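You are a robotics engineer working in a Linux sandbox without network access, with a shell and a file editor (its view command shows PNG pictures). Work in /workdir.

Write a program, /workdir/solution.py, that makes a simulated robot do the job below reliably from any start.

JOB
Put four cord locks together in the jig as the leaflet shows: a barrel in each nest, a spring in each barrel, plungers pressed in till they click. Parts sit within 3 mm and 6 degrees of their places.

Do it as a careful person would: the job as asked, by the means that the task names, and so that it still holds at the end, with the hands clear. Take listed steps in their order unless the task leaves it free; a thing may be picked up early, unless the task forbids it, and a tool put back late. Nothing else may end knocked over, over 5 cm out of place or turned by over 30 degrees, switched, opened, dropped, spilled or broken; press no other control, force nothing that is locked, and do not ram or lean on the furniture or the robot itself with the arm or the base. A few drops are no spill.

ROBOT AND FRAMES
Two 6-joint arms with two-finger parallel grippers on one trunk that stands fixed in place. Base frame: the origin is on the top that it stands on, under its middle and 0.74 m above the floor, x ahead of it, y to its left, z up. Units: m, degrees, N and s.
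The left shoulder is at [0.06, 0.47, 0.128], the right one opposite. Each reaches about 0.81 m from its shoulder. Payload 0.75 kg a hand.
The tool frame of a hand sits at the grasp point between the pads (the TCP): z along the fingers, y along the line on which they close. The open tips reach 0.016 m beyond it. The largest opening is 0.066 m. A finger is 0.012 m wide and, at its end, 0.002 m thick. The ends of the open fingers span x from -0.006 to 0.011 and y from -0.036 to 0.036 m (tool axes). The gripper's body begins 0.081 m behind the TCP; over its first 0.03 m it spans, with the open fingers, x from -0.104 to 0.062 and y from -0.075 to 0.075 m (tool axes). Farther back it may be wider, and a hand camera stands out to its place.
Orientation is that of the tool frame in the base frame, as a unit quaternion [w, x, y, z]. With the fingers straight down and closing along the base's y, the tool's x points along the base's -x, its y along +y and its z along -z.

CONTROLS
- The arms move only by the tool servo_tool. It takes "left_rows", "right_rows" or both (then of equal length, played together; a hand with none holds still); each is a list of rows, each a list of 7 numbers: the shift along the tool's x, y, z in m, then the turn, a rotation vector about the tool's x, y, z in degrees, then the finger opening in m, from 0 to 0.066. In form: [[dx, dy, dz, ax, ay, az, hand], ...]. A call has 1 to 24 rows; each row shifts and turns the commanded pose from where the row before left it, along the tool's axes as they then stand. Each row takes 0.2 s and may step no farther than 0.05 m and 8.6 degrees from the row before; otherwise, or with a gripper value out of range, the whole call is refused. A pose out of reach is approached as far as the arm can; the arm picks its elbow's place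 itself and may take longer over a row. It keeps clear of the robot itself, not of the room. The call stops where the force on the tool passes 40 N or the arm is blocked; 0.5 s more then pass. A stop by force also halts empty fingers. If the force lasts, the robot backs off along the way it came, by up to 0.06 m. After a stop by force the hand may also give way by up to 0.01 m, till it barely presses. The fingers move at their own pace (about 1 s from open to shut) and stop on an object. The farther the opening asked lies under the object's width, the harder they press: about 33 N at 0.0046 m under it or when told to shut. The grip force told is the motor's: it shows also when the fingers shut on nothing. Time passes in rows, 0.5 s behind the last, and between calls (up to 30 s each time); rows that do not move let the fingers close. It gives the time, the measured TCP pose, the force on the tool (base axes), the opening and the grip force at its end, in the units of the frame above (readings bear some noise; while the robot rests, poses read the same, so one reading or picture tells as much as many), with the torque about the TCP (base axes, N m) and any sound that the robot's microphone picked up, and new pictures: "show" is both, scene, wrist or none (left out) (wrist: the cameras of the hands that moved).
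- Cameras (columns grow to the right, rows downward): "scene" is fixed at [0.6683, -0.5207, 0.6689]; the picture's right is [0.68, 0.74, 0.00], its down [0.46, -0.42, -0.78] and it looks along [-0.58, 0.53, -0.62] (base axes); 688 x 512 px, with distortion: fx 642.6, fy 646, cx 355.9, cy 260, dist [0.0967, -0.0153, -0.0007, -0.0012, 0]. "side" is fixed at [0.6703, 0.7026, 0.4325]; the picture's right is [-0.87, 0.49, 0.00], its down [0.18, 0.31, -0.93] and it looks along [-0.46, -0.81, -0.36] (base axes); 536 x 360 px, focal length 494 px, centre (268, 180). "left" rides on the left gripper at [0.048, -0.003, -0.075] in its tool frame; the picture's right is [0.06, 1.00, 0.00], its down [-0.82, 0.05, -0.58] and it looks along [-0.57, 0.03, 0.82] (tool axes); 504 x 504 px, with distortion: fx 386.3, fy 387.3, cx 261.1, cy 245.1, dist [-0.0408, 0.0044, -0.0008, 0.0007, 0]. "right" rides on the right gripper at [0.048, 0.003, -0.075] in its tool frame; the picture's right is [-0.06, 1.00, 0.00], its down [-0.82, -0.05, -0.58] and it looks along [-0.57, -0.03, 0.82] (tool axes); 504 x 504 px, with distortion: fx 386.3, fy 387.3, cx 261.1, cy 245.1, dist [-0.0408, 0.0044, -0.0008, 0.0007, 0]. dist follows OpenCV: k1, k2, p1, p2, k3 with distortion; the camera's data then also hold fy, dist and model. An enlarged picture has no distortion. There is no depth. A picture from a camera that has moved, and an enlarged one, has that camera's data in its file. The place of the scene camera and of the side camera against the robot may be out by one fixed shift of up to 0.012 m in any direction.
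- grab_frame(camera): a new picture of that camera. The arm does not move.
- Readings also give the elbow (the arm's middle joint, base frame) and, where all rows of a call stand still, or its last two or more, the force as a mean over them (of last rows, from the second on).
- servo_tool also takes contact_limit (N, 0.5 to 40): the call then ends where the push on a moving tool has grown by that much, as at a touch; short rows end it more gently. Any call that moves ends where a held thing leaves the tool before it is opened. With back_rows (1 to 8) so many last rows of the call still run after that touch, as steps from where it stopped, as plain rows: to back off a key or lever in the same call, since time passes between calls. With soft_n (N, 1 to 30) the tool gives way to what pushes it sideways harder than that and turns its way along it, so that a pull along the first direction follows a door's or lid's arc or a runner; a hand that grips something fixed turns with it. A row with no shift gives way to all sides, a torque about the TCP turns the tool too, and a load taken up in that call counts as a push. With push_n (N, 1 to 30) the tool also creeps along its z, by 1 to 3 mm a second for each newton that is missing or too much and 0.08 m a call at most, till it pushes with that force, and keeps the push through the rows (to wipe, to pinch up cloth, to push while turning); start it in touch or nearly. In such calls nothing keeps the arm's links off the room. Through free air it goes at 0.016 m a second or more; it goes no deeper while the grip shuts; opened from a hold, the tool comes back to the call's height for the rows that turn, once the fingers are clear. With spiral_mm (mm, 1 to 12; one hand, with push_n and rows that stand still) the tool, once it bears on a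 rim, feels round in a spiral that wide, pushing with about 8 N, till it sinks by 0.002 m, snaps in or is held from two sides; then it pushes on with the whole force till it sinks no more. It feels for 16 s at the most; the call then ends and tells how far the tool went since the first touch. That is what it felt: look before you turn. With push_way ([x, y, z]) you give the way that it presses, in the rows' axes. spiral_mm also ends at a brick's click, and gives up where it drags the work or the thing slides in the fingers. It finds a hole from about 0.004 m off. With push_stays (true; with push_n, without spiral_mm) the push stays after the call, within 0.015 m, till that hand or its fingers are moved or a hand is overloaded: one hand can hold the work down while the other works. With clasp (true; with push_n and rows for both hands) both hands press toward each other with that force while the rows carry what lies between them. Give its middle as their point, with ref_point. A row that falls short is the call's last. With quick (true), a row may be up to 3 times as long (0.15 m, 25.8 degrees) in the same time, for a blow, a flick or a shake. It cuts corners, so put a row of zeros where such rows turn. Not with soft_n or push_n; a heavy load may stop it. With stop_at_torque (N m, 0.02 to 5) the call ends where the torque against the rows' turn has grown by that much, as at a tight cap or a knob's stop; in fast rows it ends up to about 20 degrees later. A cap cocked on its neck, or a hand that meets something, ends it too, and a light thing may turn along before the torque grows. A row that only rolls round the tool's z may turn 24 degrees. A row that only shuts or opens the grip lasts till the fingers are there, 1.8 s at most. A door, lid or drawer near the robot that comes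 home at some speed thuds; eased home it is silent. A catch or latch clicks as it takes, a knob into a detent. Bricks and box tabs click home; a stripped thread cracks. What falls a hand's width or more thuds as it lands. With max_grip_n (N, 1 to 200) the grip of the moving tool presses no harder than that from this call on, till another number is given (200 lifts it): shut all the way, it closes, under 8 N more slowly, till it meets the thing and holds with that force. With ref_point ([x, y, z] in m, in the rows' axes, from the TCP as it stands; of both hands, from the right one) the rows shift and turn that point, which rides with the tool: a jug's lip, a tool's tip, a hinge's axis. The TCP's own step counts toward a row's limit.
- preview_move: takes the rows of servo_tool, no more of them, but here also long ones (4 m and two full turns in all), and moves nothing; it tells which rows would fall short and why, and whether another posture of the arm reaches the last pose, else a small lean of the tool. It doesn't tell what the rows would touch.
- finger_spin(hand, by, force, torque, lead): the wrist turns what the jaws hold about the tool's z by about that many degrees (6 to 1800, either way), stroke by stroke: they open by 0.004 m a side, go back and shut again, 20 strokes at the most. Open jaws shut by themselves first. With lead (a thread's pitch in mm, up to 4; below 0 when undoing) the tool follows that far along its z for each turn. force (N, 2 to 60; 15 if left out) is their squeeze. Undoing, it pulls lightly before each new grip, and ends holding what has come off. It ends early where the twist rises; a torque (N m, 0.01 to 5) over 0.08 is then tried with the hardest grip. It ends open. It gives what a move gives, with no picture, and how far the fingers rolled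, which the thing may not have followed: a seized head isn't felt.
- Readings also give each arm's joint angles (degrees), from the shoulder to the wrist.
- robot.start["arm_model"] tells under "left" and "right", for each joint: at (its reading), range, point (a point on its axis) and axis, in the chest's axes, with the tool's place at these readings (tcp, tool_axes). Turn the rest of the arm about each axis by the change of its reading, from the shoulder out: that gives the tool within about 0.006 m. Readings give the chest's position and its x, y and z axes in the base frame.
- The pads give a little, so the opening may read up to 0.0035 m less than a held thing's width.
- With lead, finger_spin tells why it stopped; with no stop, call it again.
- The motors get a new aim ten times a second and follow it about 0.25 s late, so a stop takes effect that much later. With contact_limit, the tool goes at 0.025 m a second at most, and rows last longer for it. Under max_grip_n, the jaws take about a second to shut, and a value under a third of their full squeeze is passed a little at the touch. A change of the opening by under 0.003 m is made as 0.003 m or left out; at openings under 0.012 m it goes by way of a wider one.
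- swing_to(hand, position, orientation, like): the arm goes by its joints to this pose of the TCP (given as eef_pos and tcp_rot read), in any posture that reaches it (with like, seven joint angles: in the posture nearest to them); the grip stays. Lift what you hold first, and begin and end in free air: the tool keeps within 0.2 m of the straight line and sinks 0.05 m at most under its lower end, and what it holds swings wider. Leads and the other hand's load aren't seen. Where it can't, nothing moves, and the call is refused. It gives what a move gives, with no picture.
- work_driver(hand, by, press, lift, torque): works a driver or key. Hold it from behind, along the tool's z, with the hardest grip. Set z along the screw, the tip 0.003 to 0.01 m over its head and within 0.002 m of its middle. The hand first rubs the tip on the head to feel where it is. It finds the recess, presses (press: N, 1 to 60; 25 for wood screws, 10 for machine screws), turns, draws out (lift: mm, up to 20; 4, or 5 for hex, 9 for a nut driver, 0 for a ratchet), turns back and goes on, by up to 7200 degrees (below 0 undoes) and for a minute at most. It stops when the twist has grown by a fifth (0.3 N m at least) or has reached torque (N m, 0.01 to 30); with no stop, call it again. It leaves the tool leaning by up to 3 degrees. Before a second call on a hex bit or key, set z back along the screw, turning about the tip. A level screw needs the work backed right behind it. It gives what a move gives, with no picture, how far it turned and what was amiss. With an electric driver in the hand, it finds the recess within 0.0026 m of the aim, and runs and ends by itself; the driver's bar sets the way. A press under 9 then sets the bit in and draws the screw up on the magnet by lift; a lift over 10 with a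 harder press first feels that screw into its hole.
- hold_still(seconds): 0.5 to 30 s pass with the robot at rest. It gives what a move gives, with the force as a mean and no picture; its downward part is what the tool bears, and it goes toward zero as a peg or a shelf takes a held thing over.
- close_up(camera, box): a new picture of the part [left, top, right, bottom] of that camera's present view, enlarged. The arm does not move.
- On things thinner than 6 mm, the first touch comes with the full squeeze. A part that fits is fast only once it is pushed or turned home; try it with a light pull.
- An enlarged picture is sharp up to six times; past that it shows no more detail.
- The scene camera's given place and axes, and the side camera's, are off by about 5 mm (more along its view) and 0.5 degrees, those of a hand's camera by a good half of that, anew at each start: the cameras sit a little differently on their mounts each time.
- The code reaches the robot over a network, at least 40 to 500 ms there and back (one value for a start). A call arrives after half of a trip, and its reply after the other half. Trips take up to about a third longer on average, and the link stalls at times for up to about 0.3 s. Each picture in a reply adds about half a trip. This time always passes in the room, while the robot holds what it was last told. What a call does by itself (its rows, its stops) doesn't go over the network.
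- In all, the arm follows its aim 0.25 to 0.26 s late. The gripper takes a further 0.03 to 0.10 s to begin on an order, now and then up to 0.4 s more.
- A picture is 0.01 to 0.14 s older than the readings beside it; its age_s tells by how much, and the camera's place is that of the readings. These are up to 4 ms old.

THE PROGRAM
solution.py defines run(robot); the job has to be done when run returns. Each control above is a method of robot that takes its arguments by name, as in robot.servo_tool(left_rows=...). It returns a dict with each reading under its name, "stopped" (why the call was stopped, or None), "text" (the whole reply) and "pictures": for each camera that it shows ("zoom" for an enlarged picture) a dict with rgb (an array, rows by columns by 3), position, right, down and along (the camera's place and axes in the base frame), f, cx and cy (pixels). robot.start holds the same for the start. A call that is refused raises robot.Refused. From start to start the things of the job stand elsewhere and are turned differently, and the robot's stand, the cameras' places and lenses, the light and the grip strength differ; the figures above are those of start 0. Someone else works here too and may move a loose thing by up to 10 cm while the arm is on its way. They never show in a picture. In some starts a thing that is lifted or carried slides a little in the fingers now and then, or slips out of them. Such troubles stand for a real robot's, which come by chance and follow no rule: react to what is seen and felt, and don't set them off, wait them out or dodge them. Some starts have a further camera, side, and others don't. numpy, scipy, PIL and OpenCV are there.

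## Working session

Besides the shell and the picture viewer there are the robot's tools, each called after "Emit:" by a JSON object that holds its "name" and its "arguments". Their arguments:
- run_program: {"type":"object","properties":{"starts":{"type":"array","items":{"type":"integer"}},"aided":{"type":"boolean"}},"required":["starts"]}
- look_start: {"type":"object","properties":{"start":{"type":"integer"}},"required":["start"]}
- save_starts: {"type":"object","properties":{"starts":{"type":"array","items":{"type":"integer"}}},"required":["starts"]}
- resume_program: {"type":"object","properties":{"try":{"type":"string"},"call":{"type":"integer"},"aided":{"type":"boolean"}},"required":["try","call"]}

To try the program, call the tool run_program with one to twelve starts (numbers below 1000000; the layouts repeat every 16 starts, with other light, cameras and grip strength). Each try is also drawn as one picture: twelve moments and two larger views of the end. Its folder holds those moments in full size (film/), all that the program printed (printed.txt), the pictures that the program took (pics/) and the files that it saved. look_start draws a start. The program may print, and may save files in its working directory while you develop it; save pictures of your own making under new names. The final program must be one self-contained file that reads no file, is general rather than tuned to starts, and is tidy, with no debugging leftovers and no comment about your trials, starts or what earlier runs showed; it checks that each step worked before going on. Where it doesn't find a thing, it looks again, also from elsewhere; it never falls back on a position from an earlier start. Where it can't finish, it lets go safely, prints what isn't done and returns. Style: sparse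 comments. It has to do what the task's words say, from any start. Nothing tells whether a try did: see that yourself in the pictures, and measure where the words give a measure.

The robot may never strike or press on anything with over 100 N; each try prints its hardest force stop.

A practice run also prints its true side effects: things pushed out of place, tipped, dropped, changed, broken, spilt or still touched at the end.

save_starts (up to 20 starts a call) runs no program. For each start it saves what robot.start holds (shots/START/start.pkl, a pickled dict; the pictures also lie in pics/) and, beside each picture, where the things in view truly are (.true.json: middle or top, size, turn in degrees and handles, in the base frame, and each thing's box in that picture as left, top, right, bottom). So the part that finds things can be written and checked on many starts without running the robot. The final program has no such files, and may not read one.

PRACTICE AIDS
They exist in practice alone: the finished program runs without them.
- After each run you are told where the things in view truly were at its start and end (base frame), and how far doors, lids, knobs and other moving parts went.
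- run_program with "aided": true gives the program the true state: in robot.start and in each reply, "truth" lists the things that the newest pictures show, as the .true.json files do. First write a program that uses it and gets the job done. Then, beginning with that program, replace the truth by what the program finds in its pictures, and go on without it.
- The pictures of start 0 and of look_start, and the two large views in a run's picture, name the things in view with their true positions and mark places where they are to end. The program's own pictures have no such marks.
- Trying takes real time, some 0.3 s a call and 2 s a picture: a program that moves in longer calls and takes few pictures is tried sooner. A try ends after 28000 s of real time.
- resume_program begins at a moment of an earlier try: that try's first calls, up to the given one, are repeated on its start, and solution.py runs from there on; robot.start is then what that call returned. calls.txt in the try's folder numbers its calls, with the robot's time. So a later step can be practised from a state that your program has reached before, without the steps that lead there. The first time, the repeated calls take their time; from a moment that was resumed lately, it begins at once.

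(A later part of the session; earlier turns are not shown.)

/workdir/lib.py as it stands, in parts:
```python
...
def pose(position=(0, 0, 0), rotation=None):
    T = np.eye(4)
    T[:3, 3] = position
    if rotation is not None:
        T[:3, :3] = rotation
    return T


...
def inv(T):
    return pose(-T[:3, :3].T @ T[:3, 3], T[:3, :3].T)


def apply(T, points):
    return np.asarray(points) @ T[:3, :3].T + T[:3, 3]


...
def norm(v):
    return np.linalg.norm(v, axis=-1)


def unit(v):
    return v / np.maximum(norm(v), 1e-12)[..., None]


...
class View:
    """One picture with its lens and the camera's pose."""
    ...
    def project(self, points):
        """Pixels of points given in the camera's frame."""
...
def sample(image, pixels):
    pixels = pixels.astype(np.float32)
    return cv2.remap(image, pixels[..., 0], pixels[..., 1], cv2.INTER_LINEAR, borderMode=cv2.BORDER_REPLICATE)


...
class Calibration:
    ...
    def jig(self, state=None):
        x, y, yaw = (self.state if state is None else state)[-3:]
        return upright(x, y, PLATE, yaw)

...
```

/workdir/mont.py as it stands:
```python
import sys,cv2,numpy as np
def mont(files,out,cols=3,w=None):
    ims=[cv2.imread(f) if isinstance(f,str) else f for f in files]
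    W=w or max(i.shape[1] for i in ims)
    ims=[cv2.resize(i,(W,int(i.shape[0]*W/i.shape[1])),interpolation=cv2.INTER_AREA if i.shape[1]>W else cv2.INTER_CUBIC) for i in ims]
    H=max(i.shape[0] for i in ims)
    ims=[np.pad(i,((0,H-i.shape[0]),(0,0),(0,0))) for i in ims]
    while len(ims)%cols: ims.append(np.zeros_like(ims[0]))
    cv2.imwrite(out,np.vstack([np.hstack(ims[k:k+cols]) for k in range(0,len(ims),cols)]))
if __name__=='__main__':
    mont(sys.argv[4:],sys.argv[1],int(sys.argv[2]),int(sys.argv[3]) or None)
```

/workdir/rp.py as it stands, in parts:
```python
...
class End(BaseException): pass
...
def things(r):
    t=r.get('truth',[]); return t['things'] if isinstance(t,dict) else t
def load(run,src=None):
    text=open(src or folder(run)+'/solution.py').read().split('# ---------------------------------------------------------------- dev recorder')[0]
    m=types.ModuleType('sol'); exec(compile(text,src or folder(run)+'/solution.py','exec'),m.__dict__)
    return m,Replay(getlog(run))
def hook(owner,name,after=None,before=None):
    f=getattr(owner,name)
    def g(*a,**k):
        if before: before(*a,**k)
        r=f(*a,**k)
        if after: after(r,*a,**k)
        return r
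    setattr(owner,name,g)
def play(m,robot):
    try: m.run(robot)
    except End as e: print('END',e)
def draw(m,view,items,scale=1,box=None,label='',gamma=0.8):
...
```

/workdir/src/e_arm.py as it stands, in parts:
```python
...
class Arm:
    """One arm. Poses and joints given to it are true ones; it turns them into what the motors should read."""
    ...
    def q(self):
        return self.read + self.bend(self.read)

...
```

Emit:
{"name": "run_program", "arguments": {"starts": [0], "aided": true}}

```text
start 0: the program ran to its end; ended at 242 s after 155 calls; force stops 0; side effects: none; picture: runs/010_start0/film.png
truly, at the start (base frame, m): cord lock barrel middle [0.288, -0.237, 0.016], turned 109.0 degrees; steel spring middle [-0.015, -0.148, 0.008], turned 99.0 degrees; cord lock barrel middle [0.276, -0.179, 0.016], turned 135.0 degrees; steel spring middle [0.188, -0.098, 0.008], turned 99.0 degrees; cord lock barrel middle [0.136, -0.252, 0.016], turned 48.0 degrees; steel spring middle [0.043, -0.157, 0.008], turned 91.0 degrees; cord lock barrel middle [0.24, -0.125, 0.016], turned 111.0 degrees; steel spring middle [0.095, -0.213, 0.008], turned 61.0 degrees; cord lock plunger middle [0.238, 0.206, 0.014], turned 92.0 degrees; cord lock plunger middle [0.041, 0.203, 0.014], turned 71.0 degrees; cord lock plunger middle [0.183, 0.211, 0.014], turned 86.0 degrees; cord lock plunger middle [0.157, 0.299, 0.014], turned 94.0 degrees
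truly, at the end (base frame, m): cord lock barrel middle [0.288, -0.237, 0.016], turned 109.0 degrees; steel spring middle [-0.015, -0.148, 0.008], turned 99.0 degrees; cord lock barrel middle [0.276, -0.179, 0.016], turned 135.0 degrees; steel spring middle [0.188, -0.098, 0.008], turned 99.0 degrees; cord lock barrel middle [0.136, -0.252, 0.016], turned 48.0 degrees; steel spring middle [0.043, -0.157, 0.008], turned 91.0 degrees; cord lock barrel middle [0.24, -0.125, 0.016], turned 111.0 degrees; steel spring middle [0.095, -0.213, 0.008], turned 61.0 degrees; cord lock plunger middle [0.238, 0.206, 0.014], turned 92.0 degrees; cord lock plunger middle [0.041, 0.203, 0.014], turned 71.0 degrees; cord lock plunger middle [0.183, 0.211, 0.014], turned 86.0 degrees; cord lock plunger middle [0.157, 0.299, 0.014], turned 94.0 degrees; leaflet middle [-0.168, -0.028, 0.133], turned 87.0 degrees
```

```bash
cd /workdir && sed 's/  */ /g' runs/010_start0/notes.txt
```

```text
down [ 0.02 -0.42 0.35 0.03 -0.39 -0.06] [199.9 -18.7 128.6]
down [ 0.01 -0.31 0.05 0.06 -0.32 -0.07] [199.7 -19.8 126. ]
down [-0. -0.27 -0.12 0.06 -0.18 -0.09] [199.5 -20.1 123.4]
down [-0. -0.27 0.15 0.03 -0.34 -0.08] [199.6 -19.5 122.8]
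down [-0.04 -0.25 0.17 0.03 -0.39 -0.12] [199.3 -19.5 121.1]
down [-0.03 -0.21 0.06 0.06 -0.42 -0.12] [199.3 -20.2 118.8]
down [ 0.01 -0.1 -0.01 -0.01 -0.24 -0.07] [199.5 -20. 117.4]
down [ 0.01 -0.2 0.22 -0.01 -0.38 -0.06] [199.7 -19.5 115.8]
down [-0.04 -0.3 0.32 0.06 -0.59 -0.12] [199.5 -19.8 113.4]
down [-0. -0.31 0.34 0.03 -0.5 -0.08] [199.8 -19.5 111.5]
down [-0.02 -0.43 0.37 0.03 -0.4 -0.1 ] [199.8 -19.1 108.6]
down [-0.02 -0.36 0.32 0.03 -0.42 -0.1 ] [199.7 -19.4 106.9]
down [-0.02 -0.32 0.13 0.03 -0.28 -0.11] [199.6 -19.8 104.3]
down [-0.01 -0.23 0.09 -0.01 -0.21 -0.09] [199.6 -19.8 102.8]
 hold [-0.04 -0.36 0.13 0.03 -0.24 -0.12] [199.5 -19.7 102. ]
 hold [-0.07 -0.34 -0.1 0.06 -0.14 -0.16] [199.2 -20.4 101. ]
 hold [-0.1 -0.52 -0.1 0.02 -0.21 -0.18] [198.7 -20.6 99.5]
down [-0.08 -0.45 0.14 -0.02 -0.41 -0.15] [198.9 -20.2 99.3]
down [-0.08 -0.34 0.11 0.06 -0.34 -0.17] [199.2 -20.2 98. ]
up [-0.07 -0.43 -0.19 0.06 0.04 -0.17] [199.2 -20.3 97.8]
up [-0.04 -0.58 -0.36 -0.02 0.22 -0.11] [199.1 -20.5 97.7]
up [-0.07 -0.64 -0.61 0.01 0.06 -0.15] [198.4 -22.1 97.9]
up [-0.01 -0.72 -0.74 -0.07 0.13 -0.07] [198.5 -22.5 98.6]
up [-0.02 -0.82 -0.74 -0.03 0.11 -0.09] [198.5 -22.5 99.8]
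up [-0.05 -0.88 -0.92 0. 0.24 -0.12] [198.3 -22.8 100.4]
up [-0.05 -1.02 -0.69 0.04 0.05 -0.13] [198.5 -22.4 102.4]
up [-0. -1.1 -0.73 -0.04 0.03 -0.07] [198.5 -22.6 103.5]
up [ 0.01 -1.18 -0.65 -0.08 0.13 -0.05] [198.7 -21.8 105.3]
up [-0.03 -1.26 -0.78 -0.01 0.13 -0.11] [198.4 -22.3 105.9]
up [ 0.03 -1.32 -0.57 -0.04 0.09 -0.04] [199. -21.5 108.5]
up [ 0.01 -1.32 -0.77 -0.01 0.18 -0.06] [198.8 -22. 109.5]
up [ 0.03 -1.42 -0.76 -0.09 0.12 -0.02] [198.7 -22. 110.7]
up [ 0.04 -1.46 -0.96 -0.09 0.36 -0.02] [198.7 -22. 111.4]
up [ 0.05 -1.49 -0.84 -0.12 0.39 0. ] [198.9 -21.3 113.7]
up [ 0.02 -1.6 -0.79 -0.05 0.22 -0.04] [198.8 -21.5 115.1]
up [ 0.02 -1.61 -0.83 -0.02 0.16 -0.05] [198.8 -21.8 116.8]
up [ 0.04 -1.69 -0.5 -0.05 0.02 -0.03] [199.1 -20.7 119.8]
 hold [ 0.06 -1.62 -0.5 -0.09 0.06 -0. ] [199.2 -20.6 120.4]
 hold [ 0.08 -1.62 -0.34 -0.12 0.01 0.02] [199.4 -20.1 121.2]
 hold [ 0.03 -1.57 -0.19 -0.01 -0.16 -0.05] [199.4 -20. 122.4]
up [ 0.06 -1.61 -0.48 -0.09 0.03 -0. ] [199.2 -20.5 122.6]
up [ 0.04 -1.63 -0.65 -0.05 0.12 -0.03] [199. -20.8 123.5]
down [ 0.05 -1.53 -0.33 -0.09 -0.2 -0.01] [199.1 -20.6 124. ]
down [ 0.05 -1.6 0.19 -0.09 -0.65 -0.01] [199.3 -20. 124.1]
down [ 0.03 -1.5 0.38 -0.08 -0.58 -0.03] [199.5 -19. 123.9]
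down [-0.01 -1.39 0.34 -0. -0.5 -0.08] [199.5 -19. 122.6]
down [ 0. -1.39 0.46 0. -0.62 -0.07] [199.6 -19. 121.2]
down [ 0.02 -1.23 0.48 -0.07 -0.58 -0.04] [199.6 -18.8 120.6]
down [ 0.07 -1.16 0.32 -0.07 -0.5 0.01] [199.9 -19.4 118.4]
down [-0.02 -1.12 0.41 0.01 -0.48 -0.09] [199.6 -18.9 117.2]
down [-0.02 -0.99 0.19 0.01 -0.39 -0.1 ] [199.4 -19.6 115.1]
down [-0.05 -0.97 0.24 0.01 -0.46 -0.12] [199.2 -19.6 113.5]
down [-0.03 -0.96 0.28 0.01 -0.51 -0.11] [199.3 -19.7 111.8]
down [ 0.02 -0.87 0.16 -0.06 -0.26 -0.04] [199.6 -19.5 109.9]
down [-0.04 -0.72 0.15 0.02 -0.25 -0.12] [199.4 -19.5 109.1]
down [ 0.01 -0.69 0.04 -0.06 -0.32 -0.05] [199.3 -20.3 106.8]
down [-0.03 -0.59 -0.06 -0.06 -0.32 -0.09] [198.9 -20.7 105.1]
down [ 0. -0.5 0.02 -0.02 -0.23 -0.07] [199.5 -20.2 104.2]
down [-0.01 -0.42 0.08 -0.05 -0.27 -0.07] [199.4 -20. 103.2]
down [-0. -0.34 0.17 0.03 -0.29 -0.09] [199.8 -19.8 102.3]
 hold [-0.05 -0.34 0.07 0.03 -0.19 -0.13] [199.4 -19.8 101.8]
 hold [ 0.02 -0.5 0.16 -0.02 -0.38 -0.05] [199.7 -20.2 101. ]
 hold [ 0.03 -0.53 -0.13 0.02 -0.16 -0.17] [199.7 -20.9 99.2]
down [ 0.04 -0.43 0.08 -0.02 -0.37 -0.15] [199.8 -20.6 99.1]
down [ 0.02 -0.31 0.21 -0.01 -0.26 -0.05] [200. -19.6 98.8]
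out [ 0.02 -0.24 -0.25 -0.02 -0.22 -0.16] [200. -19.7 96.9]
out [ 0.04 -0.44 -0.64 -0.03 -0. -0.03] [200.3 -19. 93.3]
out [ 0.07 -0.48 -0.68 -0.06 0.18 0.01] [201.2 -16.7 92.7]
out [ 0.04 -0.46 -0.55 -0.06 0.04 -0.02] [201.6 -14.6 93.4]
out [ 0.02 -0.33 -0.8 0.02 0.3 -0.06] [202.2 -12.9 93.2]
out [ 0.02 -0.19 -0.82 0.02 0.18 -0.06] [202.7 -11.4 94.2]
 hold [ 0.02 -0.26 -0.66 0.02 0.1 -0.06] [202.8 -11. 94.4]
 hold [ 0.03 -0.29 -0.52 0.02 -0.02 -0.05] [203. -10.8 94.9]
 hold [ 0.03 -0.37 -0.4 0.02 -0.06 -0.05] [203.1 -10.4 94.8]
out [ 0.06 -0.38 -0.67 -0.06 0.08 0. ] [203.5 -9.3 93.3]
out [ 0.05 -0.48 -0.62 -0.06 0.14 -0.01] [204.1 -7. 92.6]
in [ 0.05 -0.91 0.05 -0.06 -0.11 -0.01] [204.1 -6.9 92.5]
in [ 0.01 -1.24 0.3 0.01 -0.24 -0.06] [203.6 -8.3 91. ]
in [ 0.04 -1.66 0.41 -0.08 -0.45 -0.02] [202.8 -10.6 88.2]
in [ 0.08 -2. 0.24 -0.08 -0.3 0.02] [202.3 -13.1 84.6]
in [ 0.06 -2.37 0.37 -0.09 -0.43 0.01] [201.5 -15. 82.3]
in [ 0.03 -2.69 0.38 0.01 -0.44 -0.05] [200.9 -17.2 79.8]
in [-0.02 -2.66 0.19 0.01 -0.27 -0.1 ] [199.8 -19.3 79.2]
in [ 0.01 -2.74 0.52 0.01 -0.53 -0.07] [199.7 -20.6 80.4]
 hold [ 0.02 -2.56 0.24 0.01 -0.44 -0.06] [199.5 -21.5 80.5]
 hold [ 0.02 -2.48 0.17 0.01 -0.44 -0.06] [199.4 -21.8 80.8]
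 hold [ 0.03 -2.24 -0.06 -0.06 -0.23 -0.03] [199.2 -22. 81.6]
in [ 0.05 -2.6 0.14 -0.1 -0.33 0. ] [198.7 -23.5 79.8]
in [ 0.07 -2.63 0.32 -0.1 -0.47 0.03] [198.4 -25.1 80.5]
settle [-0.28 -0. -3.12] [-0.48 0.1 1.68] [ 0.32 -0.3 0.18] down [-0.98 0.1 -0.02]
settle [-0.61 0.96 1.01] [-0.51 0.86 0.91] [-0.31 -0.54 -0.39] down [ 0.29 0.46 -1.49]
settle [-0.72 -0.44 0.54] [0.08 0.06 0.24] [ 0.18 0.36 -0.66] down [-0.12 -0.84 -0.76]
settle [1.27 0.87 0.79] [-0.73 0.97 0.49] [-0.03 -0.23 -0.01] down [-0.33 -0.33 0.39]
settle [-0.51 0.02 -0.67] [-0.21 1.02 -0.57] [-0.01 0.52 0.23] down [-1.21 -1.88 -1.77]
settle [ 0.13 0.93 -1.02] [-0.67 0.53 0.08] [-0.27 0.33 0.18] down [-0.37 0.23 0.78]
settle [ 0.16 -0.31 -0.25] [-0.04 -0.41 -1.35] [-0.04 -0.51 -1.35] down [-0.34 0.49 -0.35]
settle [ 0.76 -0.14 -0.09] [ 0.66 0.16 -1.49] [-0.64 1.36 2.11] down [-0.34 -0.94 -1.29]
settle [ 0.6 0.05 -0.17] [-0.8 -2.15 -1.57] [0.2 0.75 1.33] down [-0.1 -1.05 0.93]
settle [ 0.87 0.91 -0.59] [ 0.27 -0.69 0.81] [ 0.67 -0.09 2.21] down [ 0.37 0.61 -0.49]
settle [-0.39 -0.39 -0.42] [ 0.21 -0.79 0.78] [-0.49 -0.19 0.38] down [ 0.11 0.11 -0.42]
settle [-0.45 -0.86 0.2 ] [ 0.55 0.04 -1.1 ] [-0.35 0.94 0.1 ] down [0.75 0.44 0.8 ]
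```

```bash
cd /workdir
cat > tmp/pl.py <<'E'
from rp import *
import sys
m,robot=load(sys.argv[1]); m.note=lambda *a:None
prev=[[]]
def d(p): return '%s(%.0f,%.0f,%.0f%s s%.2f d%.2f)'%(p.kind.name[:3],*p.middle*1000,'' if p.standing else ' LYING',p.support,p.distance)
def before(job,*a,**k): prev[0]=list(job.parts)
def after(r,job,*a,**k):
    gone=[p for p in prev[0] if not any(q.kind is p.kind and m.norm(q.middle-p.middle)<0.012 and q.standing==p.standing for q in job.parts)]
    new=[p for p in job.parts if not any(q.kind is p.kind and m.norm(q.middle-p.middle)<0.012 and q.standing==p.standing for q in prev[0])]
    if gone or new: print(robot.n,'+',*map(d,new),'-',*map(d,gone))
    if robot.n>int(sys.argv[2]): raise End('')
hook(m.Bench,'see_parts',after,before); play(m,robot)
E
(./py tmp/pl.py 009_start3 170 > tmp/a.txt & ./py tmp/pl.py 009_start0 230 > tmp/b.txt; wait); cat tmp/a.txt tmp/b.txt
```

```text
11 + plu(204,198,11 s0.78 d0.31) -
13 + bar(265,-117,14 s0.88 d0.29) bar(231,-215,15 s0.90 d0.32) -
16 + plu(20,289,13 s0.87 d0.36) plu(36,221,14 s0.74 d0.33) -
18 + plu(180,310,13 s0.84 d0.41) -
35 + bar(262,-285,15 s0.89 d0.45) spr(-38,-258,7 s0.69 d0.29) spr(54,-193,8 s0.80 d0.30) spr(39,-104,7 s0.74 d0.29) spr(-24,-142,8 s0.63 d0.27) -
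37 + bar(156,-161,15 s0.93 d0.36) -
73 + - bar(268,-116,15 s0.92 d0.29)
127 + spr(268,-93,7 s0.58 d0.40) -
159 + bar(267,-117,15 s0.79 d0.28) - spr(268,-93,7 s0.58 d0.40)
END 
11 + plu(238,203,14 s0.73 d0.32) plu(184,209,14 s0.76 d0.30) -
13 + bar(229,-121,17 s0.54 d0.23) spr(184,-97,7 s0.87 d0.21) -
16 + plu(41,204,14 s0.76 d0.32) spr(34,223,8 s0.56 d0.33) -
18 + plu(156,297,14 s0.72 d0.39) - spr(34,223,8 s0.56 d0.33)
33 + bar(291,-235,15 s0.81 d0.37) bar(241,-123,16 s0.79 d0.27) spr(190,-96,6 LYING s0.68 d0.22) - bar(229,-121,17 s0.54 d0.23) spr(184,-97,7 s0.87 d0.21)
35 + bar(140,-251,14 s0.70 d0.36) spr(-13,-147,8 s0.62 d0.28) spr(45,-156,8 s0.53 d0.29) spr(97,-211,8 s0.75 d0.33) -
39 + bar(278,-178,15 s0.71 d0.31) -
END 
```

```bash
cd /workdir && cat > tmp/grab.py <<'E'
from rp import *
import sys
m,robot=load(sys.argv[1]); m.note=lambda *a:None; out=[]
def pack(job,v): return dict(n=robot.n,pic=list(robot.last['pictures'].values())[0],blind=v.blind.copy(),pose=v.pose.copy(),jig=job.calibration.jig(),filled=[[k.name for k in f] for f in job.filled],truth=things(robot.last))
def after(r,job,arm,number,spin): out.append(dict(pack(job,job.view),what='aim',kind=arm.load.name,T=m.inv(arm.mount)@arm.hold,mount=arm.mount,goal=r,number=number))
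def after2(r,job,arm,view,*a,**k): out.append(dict(pack(job,view),what='parts',parts=[(p.kind.name,m.inv(view.pose)@p.T,p.support,p.standing) for p in r]))
hook(m.Job,'aim',after); hook(m.Bench,'see_parts',after2); play(m,robot); pickle.dump(out,open('tmp/grab_%s.pkl'%sys.argv[1],'wb'))
E
(./py tmp/grab.py 009_start3 & ./py tmp/grab.py 009_start0; wait); cat > tmp/hole.py <<'E'
from rp import *
import lib as m
ims=[]
for run in('009_start3','009_start0'):
  G=[g for g in pickle.load(open('tmp/grab_%s.pkl'%run,'rb')) if g['what']=='aim']
  for i,g in enumerate(G):
    if i%3: continue
    v=m.View(g['pic']); v.blind=g['blind']; k=getattr(m,g['kind'].upper()); T=g['T']
    if g['kind']!='barrel' and len(ims)<12 and (run=='009_start3' or i%6==0): ims.append(draw(m,v,[([(k.shape,np.eye(4))],T)],4,[170,130,350,310],g['kind']))
    if g['kind']=='spring': continue
    eye=m.inv(T)[:3,3]
    if abs(eye[1])<abs(eye[0]): continue
    y=np.sign(eye[1])*(10.5 if k is m.BARREL else 6.7); a=np.linspace(0,2*np.pi,25); R=[]
    for z in np.arange(4,28,0.25):
        for r in np.arange(3,6,0.25):
            p=np.c_[r*np.cos(a),np.full(25,y),z+r*np.sin(a)]*1e-3
            px=v.project(m.apply(T,p)); c=px.mean(0); n=m.unit(px-c)
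            R.append((m.norm((m.sample(v.tone,(px+n)[None])-m.sample(v.tone,(px-n)[None]))[0].mean(0)),z,r))
    print(run,g['kind'],np.array(max(R)))
mont(ims,'tmp/o.png',4,390)
E
./py tmp/hole.py
```

```text
009_start3 barrel [ 0.44 24.75  4.25]
009_start3 barrel [ 0.47 24.75  4.25]
009_start3 barrel [ 0.54 24.75  4.  ]
009_start3 barrel [ 0.53 24.75  4.  ]
009_start3 plunger [0.74 9.75 4.  ]
009_start3 plunger [0.28 7.5  5.75]
009_start3 plunger [ 0.46 10.75  3.5 ]
009_start0 barrel [ 0.1  24.25  5.  ]
009_start0 barrel [ 0.79 24.75  4.  ]
009_start0 barrel [ 0.64 24.75  4.  ]
009_start0 barrel [ 0.45 24.25  4.  ]
009_start0 plunger [0.87 9.25 4.  ]
009_start0 plunger [ 0.03 18.75  4.25]
009_start0 plunger [ 0.85 10.25  4.  ]
009_start0 plunger [0.92 9.5  4.  ]
```

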